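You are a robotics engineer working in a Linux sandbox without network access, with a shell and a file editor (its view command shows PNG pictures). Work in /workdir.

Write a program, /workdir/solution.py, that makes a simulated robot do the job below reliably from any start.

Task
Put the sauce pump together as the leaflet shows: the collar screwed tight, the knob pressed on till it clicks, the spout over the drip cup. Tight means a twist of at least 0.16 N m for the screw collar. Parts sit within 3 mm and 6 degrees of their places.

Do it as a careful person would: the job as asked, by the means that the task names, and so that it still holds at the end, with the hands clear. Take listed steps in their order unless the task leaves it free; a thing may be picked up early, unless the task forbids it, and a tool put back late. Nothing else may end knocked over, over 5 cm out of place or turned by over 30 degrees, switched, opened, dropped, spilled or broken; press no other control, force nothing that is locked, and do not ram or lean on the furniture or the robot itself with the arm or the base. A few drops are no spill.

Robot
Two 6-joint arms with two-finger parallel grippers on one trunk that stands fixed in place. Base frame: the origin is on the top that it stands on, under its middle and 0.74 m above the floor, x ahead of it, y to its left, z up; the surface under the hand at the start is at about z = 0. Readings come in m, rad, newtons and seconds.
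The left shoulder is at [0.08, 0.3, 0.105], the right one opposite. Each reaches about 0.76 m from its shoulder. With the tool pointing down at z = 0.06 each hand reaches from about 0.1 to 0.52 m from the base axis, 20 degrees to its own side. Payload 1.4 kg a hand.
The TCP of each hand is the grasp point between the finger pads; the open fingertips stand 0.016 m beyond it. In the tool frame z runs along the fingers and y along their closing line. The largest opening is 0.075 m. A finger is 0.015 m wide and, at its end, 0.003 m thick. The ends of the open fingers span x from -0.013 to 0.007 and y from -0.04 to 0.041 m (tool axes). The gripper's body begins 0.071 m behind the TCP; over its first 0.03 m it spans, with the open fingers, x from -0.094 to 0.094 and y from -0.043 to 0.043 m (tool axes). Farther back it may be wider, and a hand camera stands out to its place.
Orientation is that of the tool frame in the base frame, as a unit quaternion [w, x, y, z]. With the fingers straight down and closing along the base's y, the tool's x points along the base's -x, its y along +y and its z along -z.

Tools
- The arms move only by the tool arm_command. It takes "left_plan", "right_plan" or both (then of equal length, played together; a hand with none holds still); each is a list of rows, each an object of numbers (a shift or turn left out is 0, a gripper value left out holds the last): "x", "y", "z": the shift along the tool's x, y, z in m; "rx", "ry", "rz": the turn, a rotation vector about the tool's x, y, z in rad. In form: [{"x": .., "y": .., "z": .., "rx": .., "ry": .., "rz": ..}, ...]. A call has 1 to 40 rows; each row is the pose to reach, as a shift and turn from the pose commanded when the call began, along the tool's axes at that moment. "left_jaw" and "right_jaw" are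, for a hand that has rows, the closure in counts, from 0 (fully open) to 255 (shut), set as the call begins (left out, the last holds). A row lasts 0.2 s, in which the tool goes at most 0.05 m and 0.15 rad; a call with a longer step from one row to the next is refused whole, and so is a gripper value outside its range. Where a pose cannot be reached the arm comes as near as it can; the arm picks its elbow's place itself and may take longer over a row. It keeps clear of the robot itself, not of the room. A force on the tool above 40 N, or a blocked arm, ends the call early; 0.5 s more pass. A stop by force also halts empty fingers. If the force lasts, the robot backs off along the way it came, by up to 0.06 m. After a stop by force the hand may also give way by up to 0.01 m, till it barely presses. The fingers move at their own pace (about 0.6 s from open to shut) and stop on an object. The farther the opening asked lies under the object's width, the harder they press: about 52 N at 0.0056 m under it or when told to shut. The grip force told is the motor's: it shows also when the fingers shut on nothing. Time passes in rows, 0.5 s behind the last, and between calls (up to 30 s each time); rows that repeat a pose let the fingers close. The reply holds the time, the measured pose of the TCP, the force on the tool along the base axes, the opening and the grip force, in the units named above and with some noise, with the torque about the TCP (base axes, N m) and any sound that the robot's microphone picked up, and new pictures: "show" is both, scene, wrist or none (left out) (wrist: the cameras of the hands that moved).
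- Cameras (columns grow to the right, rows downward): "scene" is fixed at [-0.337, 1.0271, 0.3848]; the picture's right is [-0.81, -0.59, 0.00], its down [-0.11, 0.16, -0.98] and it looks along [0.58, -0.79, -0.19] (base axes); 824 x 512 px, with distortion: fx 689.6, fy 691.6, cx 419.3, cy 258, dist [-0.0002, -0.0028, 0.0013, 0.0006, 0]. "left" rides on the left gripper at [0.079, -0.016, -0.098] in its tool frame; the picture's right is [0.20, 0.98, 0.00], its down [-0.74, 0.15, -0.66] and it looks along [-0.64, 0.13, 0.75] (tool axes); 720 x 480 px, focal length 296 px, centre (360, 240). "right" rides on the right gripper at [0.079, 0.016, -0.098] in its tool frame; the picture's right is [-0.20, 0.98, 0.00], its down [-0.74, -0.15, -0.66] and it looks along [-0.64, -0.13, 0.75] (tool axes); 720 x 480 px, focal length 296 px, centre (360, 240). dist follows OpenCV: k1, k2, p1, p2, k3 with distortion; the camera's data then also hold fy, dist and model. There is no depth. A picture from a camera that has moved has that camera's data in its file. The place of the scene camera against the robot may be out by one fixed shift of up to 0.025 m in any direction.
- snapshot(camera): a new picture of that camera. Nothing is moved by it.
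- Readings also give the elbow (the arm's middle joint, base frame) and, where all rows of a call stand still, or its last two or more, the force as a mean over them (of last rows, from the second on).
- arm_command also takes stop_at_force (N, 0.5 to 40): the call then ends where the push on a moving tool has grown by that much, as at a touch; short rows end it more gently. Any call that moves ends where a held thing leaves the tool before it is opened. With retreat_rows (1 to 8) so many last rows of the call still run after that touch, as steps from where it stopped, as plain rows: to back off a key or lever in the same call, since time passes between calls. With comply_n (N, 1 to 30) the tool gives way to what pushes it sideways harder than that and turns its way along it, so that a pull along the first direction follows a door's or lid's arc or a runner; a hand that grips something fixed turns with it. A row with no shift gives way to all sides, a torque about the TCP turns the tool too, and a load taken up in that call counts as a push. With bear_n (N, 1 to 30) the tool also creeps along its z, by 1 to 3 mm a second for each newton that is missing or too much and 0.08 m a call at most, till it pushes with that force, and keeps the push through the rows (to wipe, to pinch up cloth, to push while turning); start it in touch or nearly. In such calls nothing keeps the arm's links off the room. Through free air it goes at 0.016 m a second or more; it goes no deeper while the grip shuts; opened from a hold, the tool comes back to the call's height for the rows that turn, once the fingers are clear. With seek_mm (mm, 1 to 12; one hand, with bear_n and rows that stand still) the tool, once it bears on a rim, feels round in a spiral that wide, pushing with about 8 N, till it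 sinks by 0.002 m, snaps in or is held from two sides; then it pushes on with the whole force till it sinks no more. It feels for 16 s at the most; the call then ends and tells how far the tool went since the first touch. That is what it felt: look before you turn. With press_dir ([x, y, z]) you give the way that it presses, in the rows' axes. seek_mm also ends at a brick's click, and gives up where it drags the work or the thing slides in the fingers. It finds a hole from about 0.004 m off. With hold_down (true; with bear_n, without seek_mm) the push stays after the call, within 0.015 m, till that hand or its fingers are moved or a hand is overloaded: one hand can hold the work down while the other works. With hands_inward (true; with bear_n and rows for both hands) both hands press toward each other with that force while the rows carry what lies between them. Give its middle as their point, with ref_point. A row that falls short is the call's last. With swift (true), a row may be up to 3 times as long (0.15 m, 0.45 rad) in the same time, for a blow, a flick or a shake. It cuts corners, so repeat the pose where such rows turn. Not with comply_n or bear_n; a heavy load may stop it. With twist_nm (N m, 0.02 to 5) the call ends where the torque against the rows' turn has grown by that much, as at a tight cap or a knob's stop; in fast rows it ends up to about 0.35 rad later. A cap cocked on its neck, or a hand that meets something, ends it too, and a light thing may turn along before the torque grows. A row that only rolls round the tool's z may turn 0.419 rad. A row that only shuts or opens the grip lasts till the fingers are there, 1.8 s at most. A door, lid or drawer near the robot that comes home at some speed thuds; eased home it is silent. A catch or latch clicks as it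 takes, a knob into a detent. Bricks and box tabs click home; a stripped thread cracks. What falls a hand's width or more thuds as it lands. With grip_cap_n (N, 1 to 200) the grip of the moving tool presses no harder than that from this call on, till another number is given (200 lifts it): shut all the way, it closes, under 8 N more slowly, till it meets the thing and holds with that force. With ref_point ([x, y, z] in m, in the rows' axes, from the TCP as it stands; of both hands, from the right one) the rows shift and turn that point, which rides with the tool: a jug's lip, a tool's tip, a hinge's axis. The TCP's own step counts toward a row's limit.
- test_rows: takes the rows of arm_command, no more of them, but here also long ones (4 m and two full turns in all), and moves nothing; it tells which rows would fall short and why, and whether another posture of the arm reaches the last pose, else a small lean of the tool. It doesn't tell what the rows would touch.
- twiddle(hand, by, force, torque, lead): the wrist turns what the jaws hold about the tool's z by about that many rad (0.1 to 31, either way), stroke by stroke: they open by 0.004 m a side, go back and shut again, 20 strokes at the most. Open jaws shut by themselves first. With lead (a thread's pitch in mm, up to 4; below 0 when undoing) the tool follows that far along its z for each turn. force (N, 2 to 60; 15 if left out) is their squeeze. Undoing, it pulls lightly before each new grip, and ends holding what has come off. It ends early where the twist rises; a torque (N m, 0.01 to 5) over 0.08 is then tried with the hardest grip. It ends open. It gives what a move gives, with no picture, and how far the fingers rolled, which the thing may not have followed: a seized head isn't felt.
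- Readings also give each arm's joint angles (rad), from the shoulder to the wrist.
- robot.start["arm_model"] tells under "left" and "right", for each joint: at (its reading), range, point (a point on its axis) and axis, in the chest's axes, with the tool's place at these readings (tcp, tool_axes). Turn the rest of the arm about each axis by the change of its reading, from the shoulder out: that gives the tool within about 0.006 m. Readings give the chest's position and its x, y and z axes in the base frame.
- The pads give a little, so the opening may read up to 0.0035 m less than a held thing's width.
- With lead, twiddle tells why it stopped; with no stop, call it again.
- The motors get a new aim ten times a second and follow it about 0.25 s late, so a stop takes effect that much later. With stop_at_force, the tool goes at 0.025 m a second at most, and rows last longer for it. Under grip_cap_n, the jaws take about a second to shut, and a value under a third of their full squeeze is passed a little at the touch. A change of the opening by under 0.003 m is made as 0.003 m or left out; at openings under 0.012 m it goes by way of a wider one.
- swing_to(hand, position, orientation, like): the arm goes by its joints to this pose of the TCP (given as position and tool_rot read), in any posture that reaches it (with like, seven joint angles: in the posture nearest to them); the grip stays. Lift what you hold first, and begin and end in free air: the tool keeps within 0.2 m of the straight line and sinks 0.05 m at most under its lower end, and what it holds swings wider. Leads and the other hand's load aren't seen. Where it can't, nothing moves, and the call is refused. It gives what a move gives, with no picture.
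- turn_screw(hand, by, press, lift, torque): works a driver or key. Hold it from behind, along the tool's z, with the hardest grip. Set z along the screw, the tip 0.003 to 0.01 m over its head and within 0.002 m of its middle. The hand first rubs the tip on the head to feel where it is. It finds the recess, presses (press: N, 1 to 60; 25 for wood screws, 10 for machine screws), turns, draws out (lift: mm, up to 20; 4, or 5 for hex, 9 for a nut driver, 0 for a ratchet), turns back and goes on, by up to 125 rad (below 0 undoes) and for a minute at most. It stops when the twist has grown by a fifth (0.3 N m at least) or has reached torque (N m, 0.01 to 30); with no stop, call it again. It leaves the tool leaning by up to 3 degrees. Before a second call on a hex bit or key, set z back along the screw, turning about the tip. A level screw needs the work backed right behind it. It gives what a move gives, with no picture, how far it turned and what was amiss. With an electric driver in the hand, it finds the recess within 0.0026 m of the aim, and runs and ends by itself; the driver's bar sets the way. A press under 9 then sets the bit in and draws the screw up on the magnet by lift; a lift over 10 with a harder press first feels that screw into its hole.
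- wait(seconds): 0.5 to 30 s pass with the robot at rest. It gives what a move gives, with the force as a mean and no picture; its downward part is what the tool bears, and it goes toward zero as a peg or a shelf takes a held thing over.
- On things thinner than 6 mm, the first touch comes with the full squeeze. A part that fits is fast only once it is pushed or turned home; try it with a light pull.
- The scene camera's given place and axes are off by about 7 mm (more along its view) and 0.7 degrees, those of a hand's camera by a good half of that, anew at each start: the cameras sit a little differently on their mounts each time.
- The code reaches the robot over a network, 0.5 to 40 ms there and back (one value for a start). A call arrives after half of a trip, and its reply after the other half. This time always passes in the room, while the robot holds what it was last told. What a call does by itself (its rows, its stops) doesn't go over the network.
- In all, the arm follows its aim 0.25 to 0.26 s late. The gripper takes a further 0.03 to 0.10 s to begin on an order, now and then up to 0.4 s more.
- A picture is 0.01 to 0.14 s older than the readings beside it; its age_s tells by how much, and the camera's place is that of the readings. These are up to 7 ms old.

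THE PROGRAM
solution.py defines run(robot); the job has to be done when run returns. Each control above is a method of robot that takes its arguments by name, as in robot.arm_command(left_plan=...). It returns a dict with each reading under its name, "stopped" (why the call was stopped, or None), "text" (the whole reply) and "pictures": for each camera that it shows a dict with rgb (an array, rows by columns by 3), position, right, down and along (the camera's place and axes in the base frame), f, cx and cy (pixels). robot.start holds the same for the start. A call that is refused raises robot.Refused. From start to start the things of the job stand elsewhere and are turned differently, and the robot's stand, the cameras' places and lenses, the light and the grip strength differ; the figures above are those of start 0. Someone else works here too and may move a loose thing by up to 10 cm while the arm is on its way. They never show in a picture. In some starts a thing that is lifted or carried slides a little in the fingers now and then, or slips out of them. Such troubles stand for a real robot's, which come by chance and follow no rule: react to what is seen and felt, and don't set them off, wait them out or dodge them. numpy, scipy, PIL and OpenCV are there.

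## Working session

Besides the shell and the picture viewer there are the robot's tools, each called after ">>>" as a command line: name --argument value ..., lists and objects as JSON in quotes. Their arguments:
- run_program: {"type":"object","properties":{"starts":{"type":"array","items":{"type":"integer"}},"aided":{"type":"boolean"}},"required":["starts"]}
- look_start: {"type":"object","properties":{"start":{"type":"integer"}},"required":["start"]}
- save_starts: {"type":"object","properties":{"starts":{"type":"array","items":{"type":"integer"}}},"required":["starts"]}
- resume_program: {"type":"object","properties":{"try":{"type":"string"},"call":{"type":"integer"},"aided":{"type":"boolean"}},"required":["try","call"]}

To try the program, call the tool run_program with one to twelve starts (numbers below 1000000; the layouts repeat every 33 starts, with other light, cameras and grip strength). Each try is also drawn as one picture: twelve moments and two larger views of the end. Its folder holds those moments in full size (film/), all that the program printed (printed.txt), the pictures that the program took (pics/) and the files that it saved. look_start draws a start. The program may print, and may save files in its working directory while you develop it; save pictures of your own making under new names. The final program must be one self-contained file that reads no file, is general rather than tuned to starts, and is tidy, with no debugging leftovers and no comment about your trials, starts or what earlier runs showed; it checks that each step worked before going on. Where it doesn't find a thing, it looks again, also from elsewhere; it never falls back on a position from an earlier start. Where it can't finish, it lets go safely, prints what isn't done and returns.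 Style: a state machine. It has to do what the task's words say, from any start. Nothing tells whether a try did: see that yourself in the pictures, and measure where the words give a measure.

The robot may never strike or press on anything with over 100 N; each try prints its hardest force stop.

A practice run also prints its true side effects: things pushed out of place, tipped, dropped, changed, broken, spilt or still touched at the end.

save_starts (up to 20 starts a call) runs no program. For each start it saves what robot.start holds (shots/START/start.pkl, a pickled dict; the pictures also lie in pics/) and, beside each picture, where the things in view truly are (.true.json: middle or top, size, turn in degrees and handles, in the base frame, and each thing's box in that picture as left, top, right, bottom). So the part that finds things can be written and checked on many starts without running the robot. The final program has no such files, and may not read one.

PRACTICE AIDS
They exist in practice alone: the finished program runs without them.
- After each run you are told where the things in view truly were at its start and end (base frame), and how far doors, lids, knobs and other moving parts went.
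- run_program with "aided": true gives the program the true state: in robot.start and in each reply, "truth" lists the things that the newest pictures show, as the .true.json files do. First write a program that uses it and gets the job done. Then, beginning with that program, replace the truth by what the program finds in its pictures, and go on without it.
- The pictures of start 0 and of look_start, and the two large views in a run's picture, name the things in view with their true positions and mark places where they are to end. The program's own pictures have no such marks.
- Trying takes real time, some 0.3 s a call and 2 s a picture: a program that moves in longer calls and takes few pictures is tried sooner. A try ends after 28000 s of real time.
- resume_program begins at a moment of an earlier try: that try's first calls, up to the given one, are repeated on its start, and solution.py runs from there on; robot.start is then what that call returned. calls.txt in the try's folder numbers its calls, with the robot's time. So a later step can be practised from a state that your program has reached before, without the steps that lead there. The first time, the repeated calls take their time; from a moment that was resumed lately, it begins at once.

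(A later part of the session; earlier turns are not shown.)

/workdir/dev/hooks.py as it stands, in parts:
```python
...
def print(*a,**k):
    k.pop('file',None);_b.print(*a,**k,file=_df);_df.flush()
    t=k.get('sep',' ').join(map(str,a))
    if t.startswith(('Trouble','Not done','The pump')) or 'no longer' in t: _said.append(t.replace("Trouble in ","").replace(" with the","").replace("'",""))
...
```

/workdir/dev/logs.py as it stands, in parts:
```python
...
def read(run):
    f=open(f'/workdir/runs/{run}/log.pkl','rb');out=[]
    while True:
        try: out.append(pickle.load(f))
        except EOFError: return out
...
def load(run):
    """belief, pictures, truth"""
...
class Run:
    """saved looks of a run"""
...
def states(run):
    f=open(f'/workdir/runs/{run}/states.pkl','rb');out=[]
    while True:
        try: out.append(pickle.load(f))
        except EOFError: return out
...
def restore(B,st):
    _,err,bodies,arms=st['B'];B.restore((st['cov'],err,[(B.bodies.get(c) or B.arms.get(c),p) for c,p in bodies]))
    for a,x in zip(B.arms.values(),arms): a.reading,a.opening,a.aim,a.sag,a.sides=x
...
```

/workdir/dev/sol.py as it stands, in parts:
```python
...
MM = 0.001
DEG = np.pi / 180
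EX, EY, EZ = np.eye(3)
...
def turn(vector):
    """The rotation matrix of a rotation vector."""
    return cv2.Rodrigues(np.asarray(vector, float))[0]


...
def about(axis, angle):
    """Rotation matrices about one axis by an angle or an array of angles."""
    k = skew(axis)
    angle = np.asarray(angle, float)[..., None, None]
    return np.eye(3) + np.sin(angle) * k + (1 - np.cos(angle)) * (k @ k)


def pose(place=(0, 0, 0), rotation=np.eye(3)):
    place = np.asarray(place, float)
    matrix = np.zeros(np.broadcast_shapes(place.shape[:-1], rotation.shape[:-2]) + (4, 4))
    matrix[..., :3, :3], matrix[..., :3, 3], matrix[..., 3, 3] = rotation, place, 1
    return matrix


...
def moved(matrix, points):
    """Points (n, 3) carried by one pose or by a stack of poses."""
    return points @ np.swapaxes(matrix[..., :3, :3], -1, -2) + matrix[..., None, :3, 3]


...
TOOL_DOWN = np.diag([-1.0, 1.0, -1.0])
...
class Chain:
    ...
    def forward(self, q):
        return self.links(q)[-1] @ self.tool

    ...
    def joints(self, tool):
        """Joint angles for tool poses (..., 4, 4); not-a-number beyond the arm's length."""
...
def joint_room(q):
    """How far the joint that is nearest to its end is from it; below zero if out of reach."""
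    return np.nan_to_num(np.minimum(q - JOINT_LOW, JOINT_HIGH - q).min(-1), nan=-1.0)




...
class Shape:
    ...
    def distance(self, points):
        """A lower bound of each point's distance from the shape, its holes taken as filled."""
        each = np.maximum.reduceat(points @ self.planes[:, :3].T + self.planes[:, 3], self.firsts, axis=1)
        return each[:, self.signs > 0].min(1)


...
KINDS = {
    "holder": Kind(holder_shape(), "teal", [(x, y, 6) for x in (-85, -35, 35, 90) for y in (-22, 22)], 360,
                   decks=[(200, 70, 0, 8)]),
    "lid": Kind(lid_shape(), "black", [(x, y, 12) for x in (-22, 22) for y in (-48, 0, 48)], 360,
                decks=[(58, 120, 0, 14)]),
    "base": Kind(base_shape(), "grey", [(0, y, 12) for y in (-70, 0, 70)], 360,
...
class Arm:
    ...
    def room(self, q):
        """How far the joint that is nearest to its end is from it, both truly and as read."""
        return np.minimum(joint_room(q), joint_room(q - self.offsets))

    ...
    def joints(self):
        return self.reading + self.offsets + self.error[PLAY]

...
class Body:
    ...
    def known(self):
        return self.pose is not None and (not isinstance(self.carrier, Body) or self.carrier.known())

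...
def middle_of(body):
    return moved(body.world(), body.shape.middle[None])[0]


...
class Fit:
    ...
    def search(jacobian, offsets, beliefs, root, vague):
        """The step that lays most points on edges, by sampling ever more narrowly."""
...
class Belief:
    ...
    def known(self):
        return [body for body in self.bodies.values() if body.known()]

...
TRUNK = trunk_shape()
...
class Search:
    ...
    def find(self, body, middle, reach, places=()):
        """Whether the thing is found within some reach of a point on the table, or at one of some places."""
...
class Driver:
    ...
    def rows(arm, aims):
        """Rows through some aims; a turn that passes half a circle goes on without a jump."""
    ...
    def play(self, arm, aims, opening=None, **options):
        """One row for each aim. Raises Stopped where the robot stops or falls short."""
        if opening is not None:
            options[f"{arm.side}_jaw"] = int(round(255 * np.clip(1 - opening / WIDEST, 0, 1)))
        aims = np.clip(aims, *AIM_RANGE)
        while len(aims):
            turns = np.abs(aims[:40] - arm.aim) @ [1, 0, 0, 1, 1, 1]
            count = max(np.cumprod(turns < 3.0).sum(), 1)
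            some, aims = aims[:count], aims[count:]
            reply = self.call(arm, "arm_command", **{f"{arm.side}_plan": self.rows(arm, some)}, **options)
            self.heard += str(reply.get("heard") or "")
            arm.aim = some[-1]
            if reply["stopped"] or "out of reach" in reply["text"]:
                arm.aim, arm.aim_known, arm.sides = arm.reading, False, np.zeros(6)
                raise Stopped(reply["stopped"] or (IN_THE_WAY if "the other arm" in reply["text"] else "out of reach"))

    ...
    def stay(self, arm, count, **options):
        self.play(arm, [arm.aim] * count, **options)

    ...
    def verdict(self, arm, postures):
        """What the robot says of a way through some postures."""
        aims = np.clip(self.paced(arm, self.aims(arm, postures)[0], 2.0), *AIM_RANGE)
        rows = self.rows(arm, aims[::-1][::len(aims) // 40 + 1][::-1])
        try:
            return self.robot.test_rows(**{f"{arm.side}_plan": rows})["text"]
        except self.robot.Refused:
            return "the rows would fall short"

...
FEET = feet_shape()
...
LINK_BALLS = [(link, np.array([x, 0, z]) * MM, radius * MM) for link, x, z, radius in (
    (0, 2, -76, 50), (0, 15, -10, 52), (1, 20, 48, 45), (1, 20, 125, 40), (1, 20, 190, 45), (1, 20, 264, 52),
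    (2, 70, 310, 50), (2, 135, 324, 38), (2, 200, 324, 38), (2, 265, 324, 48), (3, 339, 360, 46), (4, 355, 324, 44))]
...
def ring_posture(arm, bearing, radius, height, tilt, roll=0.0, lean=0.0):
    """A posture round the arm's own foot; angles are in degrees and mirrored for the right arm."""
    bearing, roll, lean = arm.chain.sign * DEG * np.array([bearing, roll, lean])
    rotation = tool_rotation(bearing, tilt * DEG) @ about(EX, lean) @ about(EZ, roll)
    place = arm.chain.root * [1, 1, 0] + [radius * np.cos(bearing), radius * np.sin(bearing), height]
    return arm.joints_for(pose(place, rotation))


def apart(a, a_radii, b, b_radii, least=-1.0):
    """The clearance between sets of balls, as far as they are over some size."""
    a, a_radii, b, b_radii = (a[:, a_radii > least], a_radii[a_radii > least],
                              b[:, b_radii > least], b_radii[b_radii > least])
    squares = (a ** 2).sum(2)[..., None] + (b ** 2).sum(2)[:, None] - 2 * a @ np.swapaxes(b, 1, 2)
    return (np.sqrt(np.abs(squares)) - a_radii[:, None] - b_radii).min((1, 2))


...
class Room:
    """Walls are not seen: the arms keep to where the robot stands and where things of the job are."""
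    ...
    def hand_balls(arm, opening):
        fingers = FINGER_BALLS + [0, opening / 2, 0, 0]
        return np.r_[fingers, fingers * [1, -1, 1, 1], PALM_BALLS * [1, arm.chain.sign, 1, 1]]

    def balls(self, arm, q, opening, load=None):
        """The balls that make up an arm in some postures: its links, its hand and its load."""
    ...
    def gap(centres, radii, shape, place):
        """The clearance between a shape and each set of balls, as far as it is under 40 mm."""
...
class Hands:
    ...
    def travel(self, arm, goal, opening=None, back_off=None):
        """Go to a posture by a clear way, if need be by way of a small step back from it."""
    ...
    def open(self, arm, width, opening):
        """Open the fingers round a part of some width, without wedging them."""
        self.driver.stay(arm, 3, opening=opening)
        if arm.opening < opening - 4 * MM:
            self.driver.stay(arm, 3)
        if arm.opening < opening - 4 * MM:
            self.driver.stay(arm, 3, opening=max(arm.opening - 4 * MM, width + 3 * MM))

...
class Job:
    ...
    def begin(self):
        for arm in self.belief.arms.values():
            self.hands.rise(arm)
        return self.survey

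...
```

View /tmp/v/a.jpg

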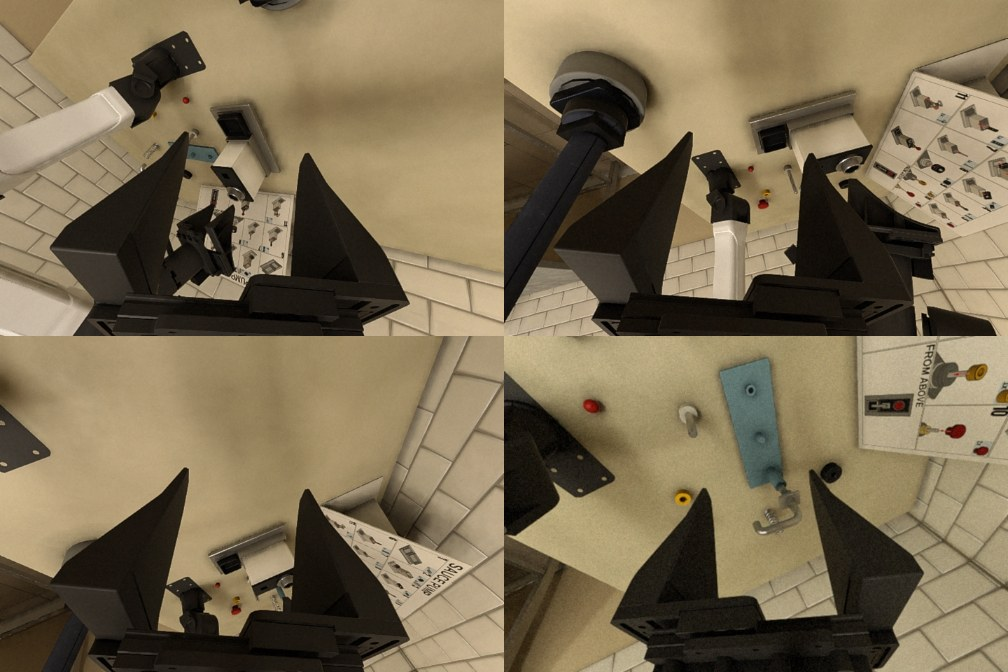

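```bash
cd /workdir/dev; export OMP_NUM_THREADS=1; cat t_plan.py; python - <<'E'
from logs import *
L=pickle.load(open('layouts.pkl','rb'));print(type(L),len(L))
for s in (30,28):
    print(s,{k:np.round(np.array(v['centre'])*1e3).tolist() for k,v in L[s].items()})
for run,nm in (('026_start63','ball'),('026_start61','lid')):
  R=Run(run)
  for st in states(run)[:12]:
    restore(R.B,st);b=R.B.bodies[nm];print(st['n'],middle_of(b)/MM if b.known() else None,end=' | ')
  print()
E
```

```text
from logs import *
A=pickle.load(open('layouts.pkl','rb'))
def setup(s):
    T=A[s];B=Belief(pickle.load(open(f'/workdir/shots/{s}/start.pkl','rb')))
    for n,b in B.bodies.items():
        if n in T:
            p=truth_pose(n,T)
            if p is None: p=upright(*T[n]['centre'][:2],0,T[n]['yaw']*DEG)@b.kind.rests[1]
            B.put(b,None,p,spread(1,1))
    R=Room(B);R.open_up();return B,R,Planner(B,R)
if __name__=='__main__':
  for s in map(int,sys.argv[1:]):
    B,R,P=setup(s);out=[];t=time.time()
    if not B.bodies['base'].known(): continue
    for st in STEPS:
        b=B.bodies[st.name]
        if b.known() and (st.name!='spout' or B.bodies['holder'].known()):
            pl=sorted(P.plans(st),key=lambda p:p.cost)
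            if pl:
                p=pl[0];tilt=np.arctan2(-p.grip[2,0],-p.grip[2,2])/DEG
                out.append('%s %s%.1f/%d%s'%(st.name[:3],p.arm.side[0],p.cost,tilt,'*' if p.relay is not None else ''))
            else: out.append(st.name[:3]+' NONE')
        B.put(b,B.bodies[st.carrier],st.seat,spread(1,1))
        if st.rest:
            pl=sorted(P.fastenings(st),key=lambda p:p.cost)
            if pl: p=pl[0];out.append('[%s%.1f/%d]'%(p.arm.side[0],p.cost,np.arctan2(-p.grip[2,0],-p.grip[2,2])/DEG))
            else: out.append('[NONE]')
    print(s,'%ds'%(time.time()-t),' '.join(out),flush=True)
<class 'dict'> 32
30 {'base': [279.0, -196.0, 19.0], 'jar': [432.0, -31.0, 50.0], 'cup': [275.0, -39.0, 10.0], 'lid': [277.0, 142.0, 7.0], 'barrel': [43.0, -105.0, 52.0], 'spring': [286.0, -617.0, 31.0], 'plunger': [239.0, -360.0, 43.0], 'ring': [158.0, -476.0, 7.0], 'spout': [292.0, -506.0, 77.0], 'collar': [441.0, -585.0, 9.0], 'knob': [133.0, -545.0, 14.0], 'leaflet': [598.0, -346.0, 133.0], 'holder': [321.0, -435.0, 29.0]}
28 {'base': [316.0, -188.0, 19.0], 'jar': [326.0, 0.0, 50.0], 'cup': [195.0, 30.0, 10.0], 'lid': [68.0, -153.0, 7.0], 'barrel': [171.0, 133.0, 52.0], 'ball': [224.0, -428.0, 8.0], 'spring': [464.0, -334.0, 31.0], 'plunger': [196.0, -72.0, 43.0], 'spout': [367.0, -471.0, 77.0], 'collar': [187.0, -333.0, 9.0], 'knob': [249.0, -487.0, 14.0], 'holder': [378.0, -395.0, 29.0], 'leaflet': [603.0, -185.0, 133.0], 'ring': [298.0, -594.0, 7.0]}
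82 [ 142.72 -306.51    8.  ] | 106 [ 142.63 -306.42    7.99] | 141 [ 142.45 -306.08    8.73] | 201 [ 142.55 -306.07    8.71] | 231 [ 142.56 -306.87    8.71] | 280 [ 142.69 -306.86    8.72] | 317 [ 142.72 -306.75    8.69] | 377 [ 143.65 -308.09    8.04] | 446 [ 142.8  -307.05    7.94] | 
82 [  69.   -153.21    7.07] | 114 [  68.57 -153.13    7.08] | 146 [  68.39 -152.92    7.08] | 152 [  68.82 -153.13    7.1 ] | 174 [  68.88 -153.18    7.08] | 193 [  68.85 -153.06    7.15] | 210 [  68.87 -153.14    7.13] | 226 [  68.86 -153.15    7.13] | 243 [  68.87 -153.2     7.11] | 261 [  68.85 -153.2     7.11] | 278 [  68.86 -153.23    7.09] | 298 [  68.85 -153.24    7.1 ] | 
```

```bash
cd /workdir/dev; export OMP_NUM_THREADS=1; sed -n '/^1[0-9][0-9] #1[4-9][0-9] /,$p' ../runs/026_start61/dbg.txt | head -48 | cut -c1-150; python - <<'E'
from logs import *
L=read('026_start61')
for n in list(range(146,225)):
    name,kw,r=L[n];t=r.get('text','')
    if name=='test_rows' and 'fall short' in t: print(n,'TEST',list(kw)[0][:5],t[:330].replace('\n',' '))
    elif name=='arm_command' and (r['stopped'] or 'out of reach' in t):
        k=t.find('out of reach');print(n,'CMD',list(kw)[0][:5],r['stopped'],t[max(0,k-150):k+200].replace('\n',' '))
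A=pickle.load(open('layouts.pkl','rb'))
print({s:[n for n in KINDS if n not in A[s]] for s in A if len(A[s])<14})
E
```

```text
150 CMD right None : 0.0746 right_grasp_force: 0.1 right_joint angles: [1.443, -0.489, 0.0, 2.365, 1.211, 1.662, 1.218] right_elbow: [0.0472, -0.403, 0.3379] right hand out of reach, approached as far as the arm can: row 2 (row 2: the arm would meet the robot's body; short by 0.007 m and 0.017 rad) right joints allow a turn about the tool's z of: [0.0, -2.443] chest 
153 TEST right right hand would fall short: row 2, 3 (row 2: the arm would meet the robot's body; short by 0.027 m and 0.017 rad; no clear posture reaches the last pose from here)
154 TEST right right hand would fall short: row 2, 3 (row 2: the arm would meet the robot's body; short by 0.027 m and 0.017 rad; no clear posture reaches the last pose from here)
155 TEST right right hand would fall short: row 2, 3 (row 2: the arm would meet the robot's body; short by 0.025 m and 0.0 rad; no clear posture reaches the last pose from here)
156 TEST right right hand would fall short: row 2, 3 (row 2: the arm would meet the robot's body; short by 0.028 m and 0.035 rad; no clear posture reaches the last pose from here)
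157 TEST right right hand would fall short: row 2, 3 (row 2: the arm would meet the robot's body; short by 0.027 m and 0.035 rad; no clear posture reaches the last pose from here)
158 TEST right right hand would fall short: row 2, 3 (row 2: the arm would meet the robot's body; short by 0.026 m and 0.035 rad; no clear posture reaches the last pose from here)
159 TEST right right hand would fall short: row 2, 3 (row 2: the arm would meet the robot's body; short by 0.027 m and 0.035 rad; no clear posture reaches the last pose from here)
160 TEST right right hand would fall short: row 2, 3 (row 2: the arm would meet the robot's body; short by 0.029 m and 0.07 rad; no clear posture reaches the last pose from here)
161 TEST right right hand would fall short: row 2, 3 (row 2: the arm would meet the robot's body; short by 0.027 m and 0.07 rad; no clear posture reaches the last pose from here)
162 TEST right right hand would fall short: row 2, 3 (row 2: the arm would meet the robot's body; short by 0.026 m and 0.07 rad; no clear posture reaches the last pose from here)
163 TEST right right hand would fall short: row 2 (row 2: the arm would meet the robot's body; short by 0.009 m and 0.0 rad; no clear posture reaches the last pose from here; it does with the tool turned by [-0.244, -0.052, -0.035] rad about the base axes)
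164 TEST right right hand would fall short: row 2 (row 2: the arm would meet the robot's body; short by 0.009 m and 0.0 rad; no clear posture reaches the last pose from here; it does with the tool turned by [-0.244, -0.052, -0.035] rad about the base axes)
165 TEST right right hand would fall short: row 2 (row 2: the arm would meet the robot's body; short by 0.009 m and 0.017 rad; no clear posture reaches the last pose from here; it does with the tool turned by [-0.244, -0.052, -0.035] rad about the base axes)
166 TEST right right hand would fall short: row 2 (row 2: the arm would meet the robot's body; short by 0.009 m and 0.0 rad; no clear posture reaches the last pose from here; it does with the tool turned by [-0.244, -0.052, -0.035] rad about the base axes)
167 TEST right right hand would fall short: row 4 (row 4: the arm would meet the robot's body; short by 0.009 m and 0.017 rad; no clear posture reaches the last pose from here; it does with the tool turned by [-0.244, -0.052, -0.035] rad about the base axes)
168 TEST right right hand would fall short: row 5 (row 5: the arm would meet the robot's body; short by 0.011 m and 0.035 rad; no clear posture reaches the last pose from here; it does with the tool turned by [-0.244, -0.052, -0.035] rad about the base axes)
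172 CMD right None g: 0.0746 right_grasp_force: 0.2 right_joint angles: [1.44, -0.492, 0.0, 2.365, 1.215, 1.663, 1.215] right_elbow: [0.0462, -0.4041, 0.338] right hand out of reach, approached as far as the arm can: row 2 (row 2: the arm would meet the robot's body; short by 0.006 m and 0.017 rad) right joints allow a turn about the tool's z of: [0.0, -2.443] chest 
175 TEST right right hand would fall short: row 2, 3 (row 2: the arm would meet the robot's body; short by 0.027 m and 0.0 rad; no clear posture reaches the last pose from here)
176 TEST right right hand would fall short: row 2, 3 (row 2: the arm would meet the robot's body; short by 0.025 m and 0.0 rad; no clear posture reaches the last pose from here)
177 TEST right right hand would fall short: row 2, 3 (row 2: the arm would meet the robot's body; short by 0.025 m and 0.0 rad; no clear posture reaches the last pose from here)
178 TEST right right hand would fall short: row 2, 3 (row 2: the arm would meet the robot's body; short by 0.027 m and 0.035 rad; no clear posture reaches the last pose from here)
179 TEST right right hand would fall short: row 2, 3 (row 2: the arm would meet the robot's body; short by 0.025 m and 0.035 rad; no clear posture reaches the last pose from here)
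180 TEST right right hand would fall short: row 2, 3 (row 2: the arm would meet the robot's body; short by 0.025 m and 0.035 rad; no clear posture reaches the last pose from here)
181 TEST right right hand would fall short: row 2, 3 (row 2: the arm would meet the robot's body; short by 0.026 m and 0.035 rad; no clear posture reaches the last pose from here)
182 TEST right right hand would fall short: row 2, 3 (row 2: the arm would meet the robot's body; short by 0.027 m and 0.0 rad; no clear posture reaches the last pose from here)
183 TEST left_ left hand would fall short: row 12, 13 (row 12: the arm would meet the other arm; short by 0.013 m and 0.052 rad; no clear posture reaches the last pose from here)
192 TEST left_ left hand would fall short: row 1, 2 (row 1: the arm would meet the robot's body; short by 0.033 m and 0.0 rad; no clear posture reaches the last pose from here; it does with the tool turned by [-0.401, -0.087, 0.332] rad about the base axes)
194 TEST right right hand would fall short: row 1, 2, 3, 4, 5, 6 (row 1: the arm would meet the other arm; short by 0.006 m and 0.017 rad; no clear posture reaches the last pose from here)
198 TEST right right hand would fall short: row 6 (row 6: the arm would meet the robot's body; short by 0.014 m and 0.017 rad; no clear posture reaches the last pose from here; it does with the tool turned by [-0.262, -0.052, -0.035] rad about the base axes)
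199 TEST right right hand would fall short: row 6 (row 6: the arm would meet the robot's body; short by 0.014 m and 0.017 rad; no clear posture reaches the last pose from here; it does with the tool turned by [-0.262, -0.052, -0.035] rad about the base axes)
200 TEST right right hand would fall short: row 6 (row 6: the arm would meet the robot's body; short by 0.011 m and 0.017 rad; no clear posture reaches the last pose from here; it does with the tool turned by [-0.262, -0.052, -0.035] rad about the base axes)
201 TEST right right hand would fall short: row 6 (row 6: the arm would meet the robot's body; short by 0.015 m and 0.017 rad; no clear posture reaches the last pose from here; it does with the tool turned by [-0.262, -0.052, -0.035] rad about the base axes)
202 TEST right right hand would fall short: row 7 (row 7: the arm would meet the robot's body; short by 0.013 m and 0.035 rad; no clear posture reaches the last pose from here; it does with the tool turned by [-0.262, -0.052, -0.035] rad about the base axes)
203 TEST right right hand would fall short: row 7 (row 7: the arm would meet the robot's body; short by 0.01 m and 0.017 rad; no clear posture reaches the last pose from here; it does with the tool turned by [-0.262, -0.052, -0.035] rad about the base axes)
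208 CMD right None ng: 0.0746 right_grasp_force: 0.0 right_joint angles: [1.45, -0.494, 0.0, 2.367, 1.213, 1.672, 1.23] right_elbow: [0.0472, -0.4039, 0.338] right hand out of reach, approached as far as the arm can: row 2 (row 2: the arm would meet the robot's body; short by 0.007 m and 0.017 rad) right joints allow a turn about the tool's z of: [0.0, -2.443] chest 
211 TEST right right hand would fall short: row 2, 3 (row 2: the arm would meet the robot's body; short by 0.027 m and 0.0 rad; no clear posture reaches the last pose from here)
212 TEST right right hand would fall short: row 2, 3 (row 2: the arm would meet the robot's body; short by 0.026 m and 0.0 rad; no clear posture reaches the last pose from here)
213 TEST right right hand would fall short: row 2, 3 (row 2: the arm would meet the robot's body; short by 0.024 m and 0.0 rad; no clear posture reaches the last pose from here)
214 TEST right right hand would fall short: row 2, 3 (row 2: the arm would meet the robot's body; short by 0.028 m and 0.035 rad; no clear posture reaches the last pose from here)
215 TEST right right hand would fall short: row 2, 3 (row 2: the arm would meet the robot's body; short by 0.026 m and 0.035 rad; no clear posture reaches the last pose from here)
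216 TEST right right hand would fall short: row 2, 3 (row 2: the arm would meet the robot's body; short by 0.026 m and 0.035 rad; no clear posture reaches the last pose from here)
217 TEST left_ left hand would fall short: row 13, 14 (row 13: the arm would meet the other arm; short by 0.019 m and 0.07 rad; no clear posture reaches the last pose from here)
224 CMD left_ None ening: 0.0749 left_grasp_force: 0.1 left_joint angles: [1.356, 0.667, 0.0, 1.173, 1.196, 0.892, -1.524] left_elbow: [0.0991, 0.121, 0.3118] left hand out of reach, approached as far as the arm can: row 6 (row 6: the arm would meet the robot's body; short by 0.005 m and 0.017 rad) right_position: [0.2562, -0.2996, 0.2616] right_tool_rot: [0.236, 0.0
{2: ['ball'], 6: ['knob', 'ball'], 7: ['leaflet'], 15: ['spring'], 17: ['ring'], 18: ['knob'], 19: ['ring', 'collar'], 21: ['ring', 'ball'], 24: ['collar'], 26: ['barrel'], 29: ['plunger'], 30: ['ball']}
```

```bash
cd /workdir/dev; cat mk.py; cat devrun.py; sed -n 1,200p hooks.py | head -120; cat t_meet3.py | head -40
```

```text
import glob,sys
src=''.join(open(f).read() for f in sorted(glob.glob('/workdir/dev/src/*.py'))).rstrip()+'\n'
open('/workdir/dev/sol.py','w').write(src)
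if len(sys.argv)>1:
    if sys.argv[1]=='final': src=''.join(l for l in src.splitlines(True) if not l.rstrip().endswith('# dbg'))
    tail='' if sys.argv[1]=='final' else "\n\nexec(open('/workdir/dev/hooks.py').read())\n"+''.join(open(f'/workdir/dev/{n}.py').read() for n in sys.argv[2:])
    open('/workdir/solution.py','w').write(src+tail)
STOP=None
def run(robot):
    t=_time.process_time();job=None
    try: job=_job(robot);_drops(job);job.run()
    except Exception: _tb.print_exc(file=_df);_df.flush();_said.append('CRASH '+_tb.format_exc()[-200:])
    _b.print(' | '.join(k for k,_ in itertools.groupby(_said))[-700:],'(cpu %.0f s, %d MB, %d calls)'%(_time.process_time()-t,_rs.getrusage(0).ru_maxrss//1024,job.driver.robot.n))
import pickle as _pk, time as _time, traceback as _tb, resource as _rs
np.set_printoptions(precision=2,suppress=True,linewidth=170)
cv2.setNumThreads(1)
_T0=_time.time()
def _strip(r):
    r=dict(r);r['pictures']={k:{a:b for a,b in p.items() if a!='rgb'} for k,p in r.get('pictures',{}).items()};return r
class Recorder:
    def __init__(s,robot):
        s._r=robot;s.start=robot.start;s.Refused=robot.Refused;s.f=open('log.pkl','wb');s.n=0;s.truth={};s._put('start',{},robot.start)
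    def _put(s,name,k,r):
        _pk.dump((name,k,_strip(r)),s.f);s.f.flush()
        for t in r.get('truth') or []: s.truth[t['name'].split()[-1]]=t
    def __getattr__(s,name):
        def f(**k):
            if _time.time()-_T0>85*60: raise RuntimeError('practice time cap')
            r=getattr(s._r,name)(**k);s.n+=1;s._put(name,k,r);return r
        return f
import builtins as _b
_df=open('dbg.txt','w');_said=[]
def print(*a,**k):
    k.pop('file',None);_b.print(*a,**k,file=_df);_df.flush()
    t=k.get('sep',' ').join(map(str,a))
    if t.startswith(('Trouble','Not done','The pump')) or 'no longer' in t: _said.append(t.replace("Trouble in ","").replace(" with the","").replace("'",""))
import os as _os
def _state(B):
    cov,err,bodies=B.saved()
    return (cov.astype(np.float32),err,[(getattr(c,'name',None) or getattr(c,'side',None),p) for c,p in bodies],
            [(a.reading,a.opening,a.aim,a.sag,a.sides) for a in B.arms.values()])
def _job(robot):
    rec=Recorder(robot);lf=open('looks.pkl','wb');sf=open('states.pkl','wb');old=None
    if _os.path.exists('/workdir/dev/resume.txt'):
        run,call=open('/workdir/dev/resume.txt').read().split();f=open(f'/workdir/runs/{run}/states.pkl','rb')
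        while old is None or old['n']!=int(call): old=_pk.load(f)
        first=_pk.load(open(f'/workdir/runs/{run}/log.pkl','rb'))[2];now=robot.start
        for p in first['pictures'].values(): p['rgb']=np.zeros((480,720,3),np.uint8)
        rec.start=first;rec.f.seek(0);rec.f.truncate();rec._put('start',{},first)
    job=Job(rec);H=job.hands;B=job.belief;look=H.look;choose=job.choose
    def _look(arm,*wanted):
        before=_state(B);fits=look(arm,*wanted);after=_state(B)
        _pk.dump((rec.n,arm.side,[w.name for w in wanted],before,(None,)+after[1:]),lf);lf.flush();return fits
    H.look=_look
    def _choose():
        _pk.dump(dict(n=rec.n,B=_state(B),cov=B.covariance,steps=len(job.steps),ground=job.room.ground,fence=job.room.fence,lie=[b.fallen for b in B.bodies.values()],
                      j={k:getattr(job,k) for k in ('placed','surveys','tries','fastenings','faults')}),sf);sf.flush();return choose()
    _choose.__name__='choose';job.choose=_choose
    if old:
        _,err,bodies,arms=old['B'];B.restore((old['cov'],err,[(B.bodies.get(c) or B.arms.get(c),p) for c,p in bodies]))
        for a,x in zip(B.arms.values(),arms): a.reading,a.opening,a.aim,a.sag,a.sides=x;a.aim_known=True
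        for b,x in zip(B.bodies.values(),old['lie']): b.fallen=x
        job.steps=list(STEPS[-old['steps']:]);job.room.ground,job.room.fence=old['ground'],old['fence'];job.__dict__.update(old['j'])
        job.begin=job.resume;B.bodies['collar'].fast=len(job.steps)<4;B.bodies['knob'].fast=len(job.steps)<2
    return job
def _drops(job):
    """practice only: let go of chosen parts in mid carry"""
    start=_os.getcwd().split('start')[-1];todo=[]
    if _os.path.exists('/workdir/dev/drops.txt'):
        todo=next((l.split()[1:] for l in open('/workdir/dev/drops.txt') if l.split()[:1]==[start]),[])
    D=job.driver;play=D.play;gone=[0.0]
    def _play(arm,aims,opening=None,**o):
        load=job.belief.held(arm)
        if load is None: gone[0]=0.0
        elif load.name in todo and job.goal is not None and not job.placed and not o:
            way=gone[0]+np.cumsum(np.linalg.norm(np.diff(arm.chain.forward(np.array([arm.aim,*aims]))[:,:3,3],axis=0),axis=1));gone[0]=way[-1]
            k=int(np.argmax(way>0.11))
            if way[-1]>0.11:
                todo.remove(load.name)
                if k: play(arm,aims[:k])
                print('   TEST DROP',load.name,middle_of(load)/MM);_said.append('DROP '+load.name)
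                play(arm,aims[k:k+2],min(arm.opening+0.012,WIDEST));play(arm,[arm.aim]*4,0.0)
                raise Stopped('test drop')
        return play(arm,aims,opening,**o)
    D.play=_play
from logs import *
import re,collections
def piece(*f):
    s=Shape();[g(s) for g in f];return s.done()
col=piece(lambda s:s.cylinder(50,0,45,edges=""),lambda s:s.cylinder(36,45,130,edges=""))
mast=piece(lambda s:s.pipe([(0,0,100),(-130,0,520)],22))
pl=piece(*[lambda s,y=y:s.solid(list(itertools.product((25,95),(y-101,y+101),(0,6)))) for y in (-300,300)])
def bx(x0,x1,h): return piece(*[lambda s,y=y:s.solid(list(itertools.product((x0,x1),(y-101,y+101),(0,h)))) for y in (-300,300)])
def cap(x,z,l): return piece(*[lambda s,y=y:s.pipe([(x,y-l,z),(x,y+l,z)],10) for y in (-300,300)])
SH=[bx(25,95,40),bx(25,95,79),bx(-60,95,79),cap(60,10,100),cap(60,30,80),cap(30,30,80),cap(60,40,60)]
def cats(B,room,arm,q):
    other=B.other(arm);c,r=room.balls(arm,q,arm.opening);oc,orr=room.balls(other,other.joints()[None],other.opening)
    D=lambda sh:(sh.distance(c[:,5:].reshape(-1,3)).reshape(len(c),-1)-r[5:]).min()
    return np.array([D(x) for x in SH])*1e3
names='ownbase ownupper otherbase otherarm column mast plates'.split();print(names)
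allp=[]
for d in sorted(glob.glob('/workdir/runs/02[234]_start*')):
    run=os.path.basename(d);R=Run(run);L=R.L;B=R.B;room=Room(B);best=np.full(7,999.);prev=L[0][2]
    for a in B.arms.values(): a.error[:]=0
    for n,(name,k,r) in enumerate(L):
        if name in('arm_command','test_rows'):
            side=[s for s in ('left','right') if s+'_plan' in k][0];arm=B.arms[side]
            m=re.search(r"row (\d+): the arm would meet the robot's body; short by ([\d.]+) m",r['text'])
            if m and n<760:
                for a in B.arms.values(): a.read(prev)
                row=k[side+'_plan'][int(m[1])-1];tool=arm.chain.forward(arm.reading)@pose([row[x] for x in 'xyz'],turn(np.array([row[x] for x in ('rx','ry','rz')])))
                print('  NEG',run,n,m[2],np.round(cats(B,room,arm,arm.chain.joints(tool)[None])))
            elif name=='arm_command' and 'out of reach' not in r['text']:
                for a in B.arms.values(): a.read(r)
                best=np.minimum(best,cats(B,room,arm,arm.reading[None]))
        if 'left_position' in r: prev=r
    print(run,np.round(best))
```

```bash
cd /workdir/dev; export OMP_NUM_THREADS=1; sed -n 100,172p src/a_geometry.py; sed -n 30,62p src/e_belief.py; cat smoke.py
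```

```text
# ---------------------------------------------------------------------------
# Kinematics of the two arms, which mirror each other.
# ---------------------------------------------------------------------------

SIDES = {"left": 1, "right": -1}
JOINT_LOW = np.array([-2.583, -1.536, 0.035, -1.536, 0.035, -2.059])
JOINT_HIGH = np.array([3.019, 2.059, 3.054, 1.536, 3.107, 2.059])
JOINT_SQUARE = np.array([0, 0, np.pi / 2, 0, np.pi / 2, 0])
TOOL_DOWN = np.diag([-1.0, 1.0, -1.0])


def tool_rotation(heading, tilt):
    """The tool pointing down, leant by tilt toward heading, with level fingers."""
    return about(EZ, heading) @ about(EY, -np.asarray(tilt)) @ TOOL_DOWN


class Chain:
    """One arm, described in the posture with the upper arm up and the rest level."""

    def __init__(self, side):
        self.sign = s = SIDES[side]
        self.root = np.array([0.06, 0.3 * s, 0.105])
        self.points = self.root + np.array([[0, 0, 0], [0.02, 0, 0], [0.02, 0, 0.264], [0.265, 0, 0.324],
                                            [0.339, 0, 0.324], [0.339, 0, 0.324]])
        self.axes = np.array([-s * EZ, EY, EY, EY, s * EZ, -s * EX])
        self.tool = pose(self.root + [0.5053, 0, 0.28], about(EY, np.pi / 2))

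    def links(self, q):
        """How each link has moved from the square posture, for joint angles (..., 6)."""
        links, total = [], np.eye(4)
        for i, (point, axis) in enumerate(zip(self.points, self.axes)):
            rotation = about(axis, q[..., i] - JOINT_SQUARE[i])
            total = total @ pose(point - rotation @ point, rotation)
            links.append(total)
        return links

    def forward(self, q):
        return self.links(q)[-1] @ self.tool

    def twists(self, q):
        """The twist that each joint gives the tool, as columns."""
        columns = []
        for link, point, axis in zip(self.links(q), self.points, self.axes):
            way = link[:3, :3] @ axis
            columns.append(np.r_[skew(link[:3, :3] @ point + link[:3, 3]) @ way, way])
        return np.array(columns).T

    def joints(self, tool):
        """Joint angles for tool poses (..., 4, 4); not-a-number beyond the arm's length."""
        rotation = tool[..., :3, :3]
        wrist = tool[..., :3, 3] - 0.044 * rotation[..., 0] - 0.1663 * rotation[..., 2] - self.root
        swing = np.arctan2(wrist[..., 1], wrist[..., 0])
        local = about(EZ, -swing) @ rotation
        yaw = np.arcsin(np.clip(local[..., 1, 2], -1, 1))
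        pitch = wrapped(np.arctan2(-local[..., 2, 2], local[..., 0, 2]) - np.pi / 2) + np.pi / 2
        rest = about(EZ, -yaw) @ about(EY, -pitch) @ local
        roll = np.arctan2(rest[..., 2, 1], rest[..., 1, 1])
        out = np.hypot(wrist[..., 0], wrist[..., 1]) - 0.02 - 0.074 * np.cos(pitch)
        up = wrist[..., 2] + 0.074 * np.sin(pitch)
        upper, fore = 0.264, np.hypot(0.245, 0.06)
        cosine = (out ** 2 + up ** 2 - upper ** 2 - fore ** 2) / (2 * upper * fore)
        bend = np.arccos(np.where(np.abs(cosine) <= 1, cosine, np.nan))
        shoulder = np.arctan2(out, up) - np.arctan2(fore * np.sin(bend), upper + fore * np.cos(bend))
        elbow = bend + np.arctan2(0.06, 0.245)
        return np.stack([-self.sign * swing, shoulder, elbow, pitch - shoulder - elbow + np.pi / 2,
                         np.pi / 2 + self.sign * yaw, -self.sign * roll], -1)


def joint_room(q):
    """How far the joint that is nearest to its end is from it; below zero if out of reach."""
    return np.nan_to_num(np.minimum(q - JOINT_LOW, JOINT_HIGH - q).min(-1), nan=-1.0)




class Arm:
    """An arm's readings, and the errors that part them from where it truly is."""

    def __init__(self, side, first, start):
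        self.side, self.chain, self.states = side, Chain(side), np.arange(first, first + 24)
        self.error, self.palm = SAG.copy(), palm_shape(SIDES[side])
        self.offsets = self.error[OFFSETS]
        self.mount = inverse(tool_reading(start, side)) @ camera_pose(start["pictures"][side])
        self.read(start)
        self.aim, self.aim_known, self.sag, self.sides = self.reading, False, np.zeros(6), np.zeros(6)

    def read(self, reply):
        self.reading = self.chain.joints(tool_reading(reply, self.side))
        self.opening = reply[f"{self.side}_opening"]

    def foot(self):
        return nudged(pose(self.chain.root), self.error[FOOT]) @ pose(-self.chain.root)

    def true_mount(self):
        return nudged(self.mount, self.error[MOUNT])

    def tool_at(self, q):
        return self.foot() @ self.chain.forward(q)

    def camera_at(self, q):
        return self.tool_at(q) @ self.true_mount()

    def joints_for(self, tool):
        return self.chain.joints(inverse(self.foot()) @ tool)

    def room(self, q):
import pickle,runpy,os,sys
os.makedirs('/tmp/smoke',exist_ok=True);os.chdir('/tmp/smoke')
class Done(BaseException): pass
class R:
    start=pickle.load(open('/workdir/shots/3/start.pkl','rb'))
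    class Refused(Exception): pass
    def __getattr__(s,n): raise Done
try: runpy.run_path('/workdir/solution.py')['run'](R())
except Done: print('smoke ok')
```

```bash
cd /workdir/dev; export OMP_NUM_THREADS=1; cat > selfx.py <<'E'
def run(robot):
    job=Job(robot);H=job.hands;B=job.belief;D=job.driver;room=job.room;job.begin();out=[]
    rng=np.random.default_rng(int(_os.getcwd().split('start')[-1]))
    for arm in B.arms.values():
        other=B.other(arm);s=arm.chain.sign
        H.travel(other,ring_posture(other,-60,0.27,0.28,31));H.travel(arm,ring_posture(arm,0,0.27,0.28,31))
        if rng.random()<.5 and arm.side=='left': pass
        done=0;op=arm.opening
        while done<450:
            if done==225 and op>0.05: D.stay(arm,4,opening=0.03);op=arm.opening
            kind=rng.choice(3,p=[.6,.25,.15]);centre=np.array([[.06,.3*s],[0,0],[.06,-.3*s]][kind])
            a=rng.uniform(-np.pi,np.pi);r=rng.uniform(.04,.22);xy=centre+r*np.array([np.cos(a),np.sin(a)])
            if xy[0]<-0.03: continue
            t=rng.uniform(0,55)*DEG;b=rng.uniform(-np.pi,np.pi)
            rot=turn(t*np.array([np.cos(b),np.sin(b),0]))@about(EZ,rng.uniform(-np.pi,np.pi))@TOOL_DOWN
            zs=np.arange(.16,-.001,-.005);tools=np.array([pose([*xy,z],rot) for z in zs]);q=arm.chain.joints(tools)
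            ok=joint_room(q)>.02
            if not ok[-1]: continue
            first=len(ok)-np.cumprod(ok[::-1]).sum();q=q[first:]
            if len(q)<8: continue
            c,rr=room.balls(arm,q+arm.offsets,op);own=room.hand_balls(arm,op);h=slice(len(LINK_BALLS),None)
            oc,orr=room.balls(other,other.joints()[None],other.opening)
            g=np.minimum.reduce([room.gap(moved(arm.chain.forward(q),own[:,:3]),own[:,3],FEET,np.eye(4)),room.gap(c[:,5:],rr[5:],TRUNK,np.eye(4)),apart(c[:,h],rr[h],c[:,:5],rr[:5]),apart(c[:,5:],rr[5:],oc[:,:2],orr[:2])])
            if g.min()>.03 or g[:4].max()<.0: continue
            top=q[0].copy();top[1:5]=arm.aim[1:5]
            aims=np.r_[np.linspace(arm.aim,top,4)[1:],np.linspace(top,q[0],5)[1:],q[1:]]
            try: text=robot.test_rows(**{f'{arm.side}_plan':D.rows(arm,aims)})['text']
            except robot.Refused as e: text='refused '+str(e)
            out.append((arm.side,op,other.reading,aims,text));done+=1
        _pk.dump(out,open('selfx.pkl','wb'))
    _b.print(len(out))
E
python mk.py dev selfx && python smoke.py
```

```text
smoke ok
```

>>> run_program --starts '[3,10]' --aided true

```text
start 3: the program ran to its end; ended at 56 s after 914 calls; force stops 0; side effects: none; picture: runs/027_start3/film.png
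truly, at the start (base frame, m): pump base middle [0.335, 0.111, 0.019], turned -83.0 degrees; sauce jar middle [0.367, 0.55, 0.05], turned -100.0 degrees; drip cup middle [0.222, 0.369, 0.01], turned -110.0 degrees; pump lid middle [0.343, 0.36, 0.007], turned 5.0 degrees; pump barrel middle [0.105, 0.451, 0.052], turned -161.0 degrees; valve ball middle [0.467, 0.011, 0.008], turned 36.0 degrees; pump spring middle [0.268, -0.196, 0.031], turned 54.0 degrees; pump plunger middle [0.3, -0.051, 0.043], turned -165.0 degrees; portion ring middle [0.119, 0.168, 0.007], turned 18.0 degrees; pump spout middle [0.375, -0.151, 0.077], turned -86.0 degrees; screw collar middle [0.164, -0.11, 0.009], turned 139.0 degrees; pump knob middle [0.435, -0.255, 0.014], turned -2.0 degrees; drying holder middle [0.388, -0.075, 0.029], turned -86.0 degrees; leaflet middle [0.6, 0.126, 0.133], turned -91.0 degrees
truly, at the end (base frame, m): pump base middle [0.335, 0.111, 0.019], turned -83.0 degrees; sauce jar middle [0.367, 0.55, 0.05], turned -100.0 degrees; drip cup middle [0.222, 0.369, 0.01], turned -110.0 degrees; pump lid middle [0.343, 0.36, 0.007], turned 5.0 degrees; valve ball middle [0.467, 0.011, 0.008], turned 36.0 degrees; pump spring middle [0.268, -0.196, 0.031], turned 54.0 degrees; pump plunger middle [0.3, -0.051, 0.043], turned -165.0 degrees; portion ring middle [0.119, 0.168, 0.007], turned 18.0 degrees; pump spout middle [0.375, -0.151, 0.077], turned -86.0 degrees; screw collar middle [0.164, -0.11, 0.009], turned 139.0 degrees; pump knob middle [0.435, -0.255, 0.014], turned -2.0 degrees; drying holder middle [0.388, -0.075, 0.029], turned -86.0 degrees; leaflet middle [0.6, 0.126, 0.133], turned -91.0 degrees
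900

start 10: the program ran to its end; ended at 63 s after 914 calls; force stops 0; side effects: none; picture: runs/027_start10/film.png
truly, at the start (base frame, m): pump base middle [0.342, 0.039, 0.019], turned 88.0 degrees; sauce jar middle [0.378, 0.386, 0.05], turned -114.0 degrees; drip cup middle [0.166, 0.113, 0.01], turned -132.0 degrees; pump lid middle [0.399, 0.233, 0.007], turned -94.0 degrees; pump barrel middle [0.225, 0.257, 0.052], turned 118.0 degrees; valve ball middle [0.464, 0.165, 0.008], turned 14.0 degrees; pump spring middle [0.42, 0.135, 0.031], turned -14.0 degrees; pump plunger middle [0.519, -0.239, 0.043], turned 122.0 degrees; portion ring middle [0.398, -0.38, 0.007], turned -154.0 degrees; pump spout middle [0.38, -0.292, 0.077], turned -94.0 degrees; screw collar middle [0.135, -0.235, 0.009], turned -93.0 degrees; pump knob middle [0.178, -0.098, 0.014], turned -76.0 degrees; drying holder middle [0.401, -0.218, 0.029], turned -92.0 degrees; leaflet middle [0.602, 0.073, 0.133], turned -89.0 degrees
truly, at the end (base frame, m): pump base middle [0.342, 0.039, 0.019], turned 88.0 degrees; sauce jar middle [0.378, 0.386, 0.05], turned -114.0 degrees; drip cup middle [0.166, 0.113, 0.01], turned -132.0 degrees; pump lid middle [0.399, 0.233, 0.007], turned -94.0 degrees; pump barrel middle [0.225, 0.257, 0.052], turned 118.0 degrees; valve ball middle [0.464, 0.165, 0.008], turned 14.0 degrees; pump spring middle [0.42, 0.135, 0.031], turned -14.0 degrees; pump plunger middle [0.519, -0.239, 0.043], turned 122.0 degrees; portion ring middle [0.398, -0.38, 0.007], turned -154.0 degrees; pump spout middle [0.38, -0.292, 0.077], turned -94.0 degrees; screw collar middle [0.135, -0.235, 0.009], turned -93.0 degrees; pump knob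 middle [0.178, -0.098, 0.014], turned -76.0 degrees; drying holder middle [0.401, -0.218, 0.029], turned -92.0 degrees; leaflet middle [0.602, 0.073, 0.133], turned -89.0 degrees
900
```

```bash
cd /workdir/dev; export OMP_NUM_THREADS=1; cat > t_sx.py <<'E'
from logs import *
import re,collections
X=[x for r in ('027_start3','027_start10') for x in pickle.load(open(f'/workdir/runs/{r}/selfx.pkl','rb'))]
print(collections.Counter(re.sub(r'[-\d., \[\]]+',' ',x[4])[:130] for x in X).most_common(14))
S=[]  # side, opening, q, label(0 free,1 hit), reason, short
for side,op,oq,aims,text in X:
    m=re.search(r"fall short: row ([\d, ]+).*?\(row (\d+): ([^;]*); short by ([\d.]+) m and ([\d.]+)",text)
    if not m:
        if 'fall short' in text or 'refused' in text: continue
        S.append((side,op,oq,aims[6:],None,'free',0));continue
    k=int(m[2])-1
    if k>=8: S.append((side,op,oq,aims[6:k],aims[k],m[3],float(m[4])))
    elif k<7 and 'no clear posture' in text: pass
print(len(S),collections.Counter(s[5] for s in S));print(np.percentile([s[6] for s in S if s[6]],[0,10,50,90,100]))
pickle.dump(S,open('sx.pkl','wb'))
for x in X[:400:40]: print(len(x[3]),x[4][:260])
E
python t_sx.py
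```

```text
[('every row is in reach', 558), ("right hand would fall short: row (row : the arm would meet the robot's body; short by m and rad; no clear posture reaches the last", 431), ("left hand would fall short: row (row : the arm would meet the robot's body; short by m and rad; no clear posture reaches the last ", 425), ('left hand would fall short: row (row : the arm would meet the other arm; short by m and rad; no clear posture reaches the last pos', 77), ("left hand would fall short: row (row : the arm would meet the robot's body; short by m and rad; another posture of the arm reaches", 72), ("right hand would fall short: row (row : the arm would meet the robot's body; short by m and rad; another posture of the arm reache", 72), ('right hand would fall short: row (row : the arm would meet the other arm; short by m and rad; no clear posture reaches the last po', 64), ('left hand would fall short: row (row : the arm would meet the other arm; short by m and rad; another posture of the arm reaches th', 52), ('right hand would fall short: row (row : the arm would meet the other arm; short by m and rad; another posture of the arm reaches t', 49)]
1334 Counter({"the arm would meet the robot's body": 770, 'free': 558, 'the arm would meet the other arm': 6})
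[0.   0.   0.01 0.01 0.01]
36 left hand would fall short: row 22, 23, 24, 25, 26, 27, 28, 29, 30, 31, 32, 33, 34, 35, 36 (row 22: the arm would meet the robot's body; short by 0.005 m and 0.0 rad; no clear posture reaches the last pose from here)
22 every row is in reach
29 left hand would fall short: row 7, 8, 9, 15, 16, 17, 18, 19, 20, 21, 22, 23, 24, 25, 26, 27, 28, 29 (row 7: the arm would meet the robot's body; short by 0.004 m and 0.017 rad; no clear posture reaches the last pose from here)
34 left hand would fall short: row 18, 19, 20, 21, 22, 23, 24, 25, 26, 27, 28, 29, 30, 31, 32, 33, 34 (row 18: the arm would meet the robot's body; short by 0.004 m and 0.0 rad; no clear posture reaches the last pose from here; it does with the tool turned by [0.
23 left hand would fall short: row 5, 6, 7, 8, 9, 10, 11, 12, 13, 14, 15, 16, 17, 18, 19, 20, 21, 22, 23 (row 5: the arm would meet the robot's body; short by 0.066 m and 0.332 rad; no clear posture reaches the last pose from here)
39 left hand would fall short: row 18, 19, 20, 21, 22, 23, 24, 25, 26, 27, 28, 29, 30, 31, 32, 33, 34, 35, 36, 37, 38, 39 (row 18: the arm would meet the robot's body; short by 0.007 m and 0.0 rad; no clear posture reaches the last pose from here; it does with th
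28 every row is in reach
16 left hand would fall short: row 7, 8, 9, 10, 11, 12, 13, 14, 15, 16 (row 7: the arm would meet the robot's body; short by 0.012 m and 0.052 rad; another posture of the arm reaches the last pose)
36 every row is in reach
39 left hand would fall short: row 3, 15, 16, 17, 18, 19, 20, 21, 22, 23, 24, 25, 26, 27, 28, 29, 30, 31, 32, 33, 34, 35, 36, 37, 38, 39 (row 3: the arm would meet the robot's body; short by 0.018 m and 0.07 rad; no clear posture reaches the last pose from here; 
```

```bash
cd /workdir/dev; export OMP_NUM_THREADS=1; cat > t_sx2.py <<'E'
from logs import *
S=pickle.load(open('sx.pkl','rb'));B=Belief(pickle.load(open('/workdir/shots/3/start.pkl','rb')));room=Room(B)
for a in B.arms.values(): a.error[:]=0
def cats(side,op,oq,q):
    arm=B.arms[side];other=B.other(arm);c,r=room.balls(arm,q,op);h=slice(len(LINK_BALLS),None);oc,orr=room.balls(other,oq[None],.075)
    D=lambda sh,s:(sh.distance(c[:,s].reshape(-1,3)).reshape(len(c),-1)-r[s]).min(1)
    return np.array([D(FEET,h),D(TRUNK,slice(5,None)),apart(c[:,h],r[h],c[:,:2],r[:2]),apart(c[:,h],r[h],c[:,2:6],r[2:6]),apart(c[:,5:],r[5:],oc[:,:2],orr[:2]),D(FEET,slice(8,12))]).T*1e3
names='feet trunk ownbase upper otherbase wristfeet'.split()
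H=np.array([cats(s[0],s[1],s[2],s[4][None])[0] for s in S if s[4] is not None and 'body' in s[5]])
F=np.array([cats(s[0],s[1],s[2],s[3]).min(0) for s in S])
for k,n in enumerate(names):
    m=H.argmin(1)==k
    if m.any(): print(n,m.sum(),'hit at',np.percentile(H[m,k],[0,10,50,90,100]).round(),'free down to',np.percentile(F[:,k],[0,1,5]).round())
E
python t_sx2.py
```

```text
feet 127 hit at [-8. -1.  7. 19. 30.] free down to [-9.  1.  7.]
trunk 123 hit at [-35. -18.  -6.   8.  26.] free down to [-35. -18.  -6.]
ownbase 277 hit at [-26. -10.   0.   8.  19.] free down to [-24. -16.  -6.]
upper 238 hit at [-16. -10.  -3.   4.  22.] free down to [-13.  -8.  -4.]
otherbase 5 hit at [-10.  -7.   1.  11.  13.] free down to [ -9.  26. 167.]
```

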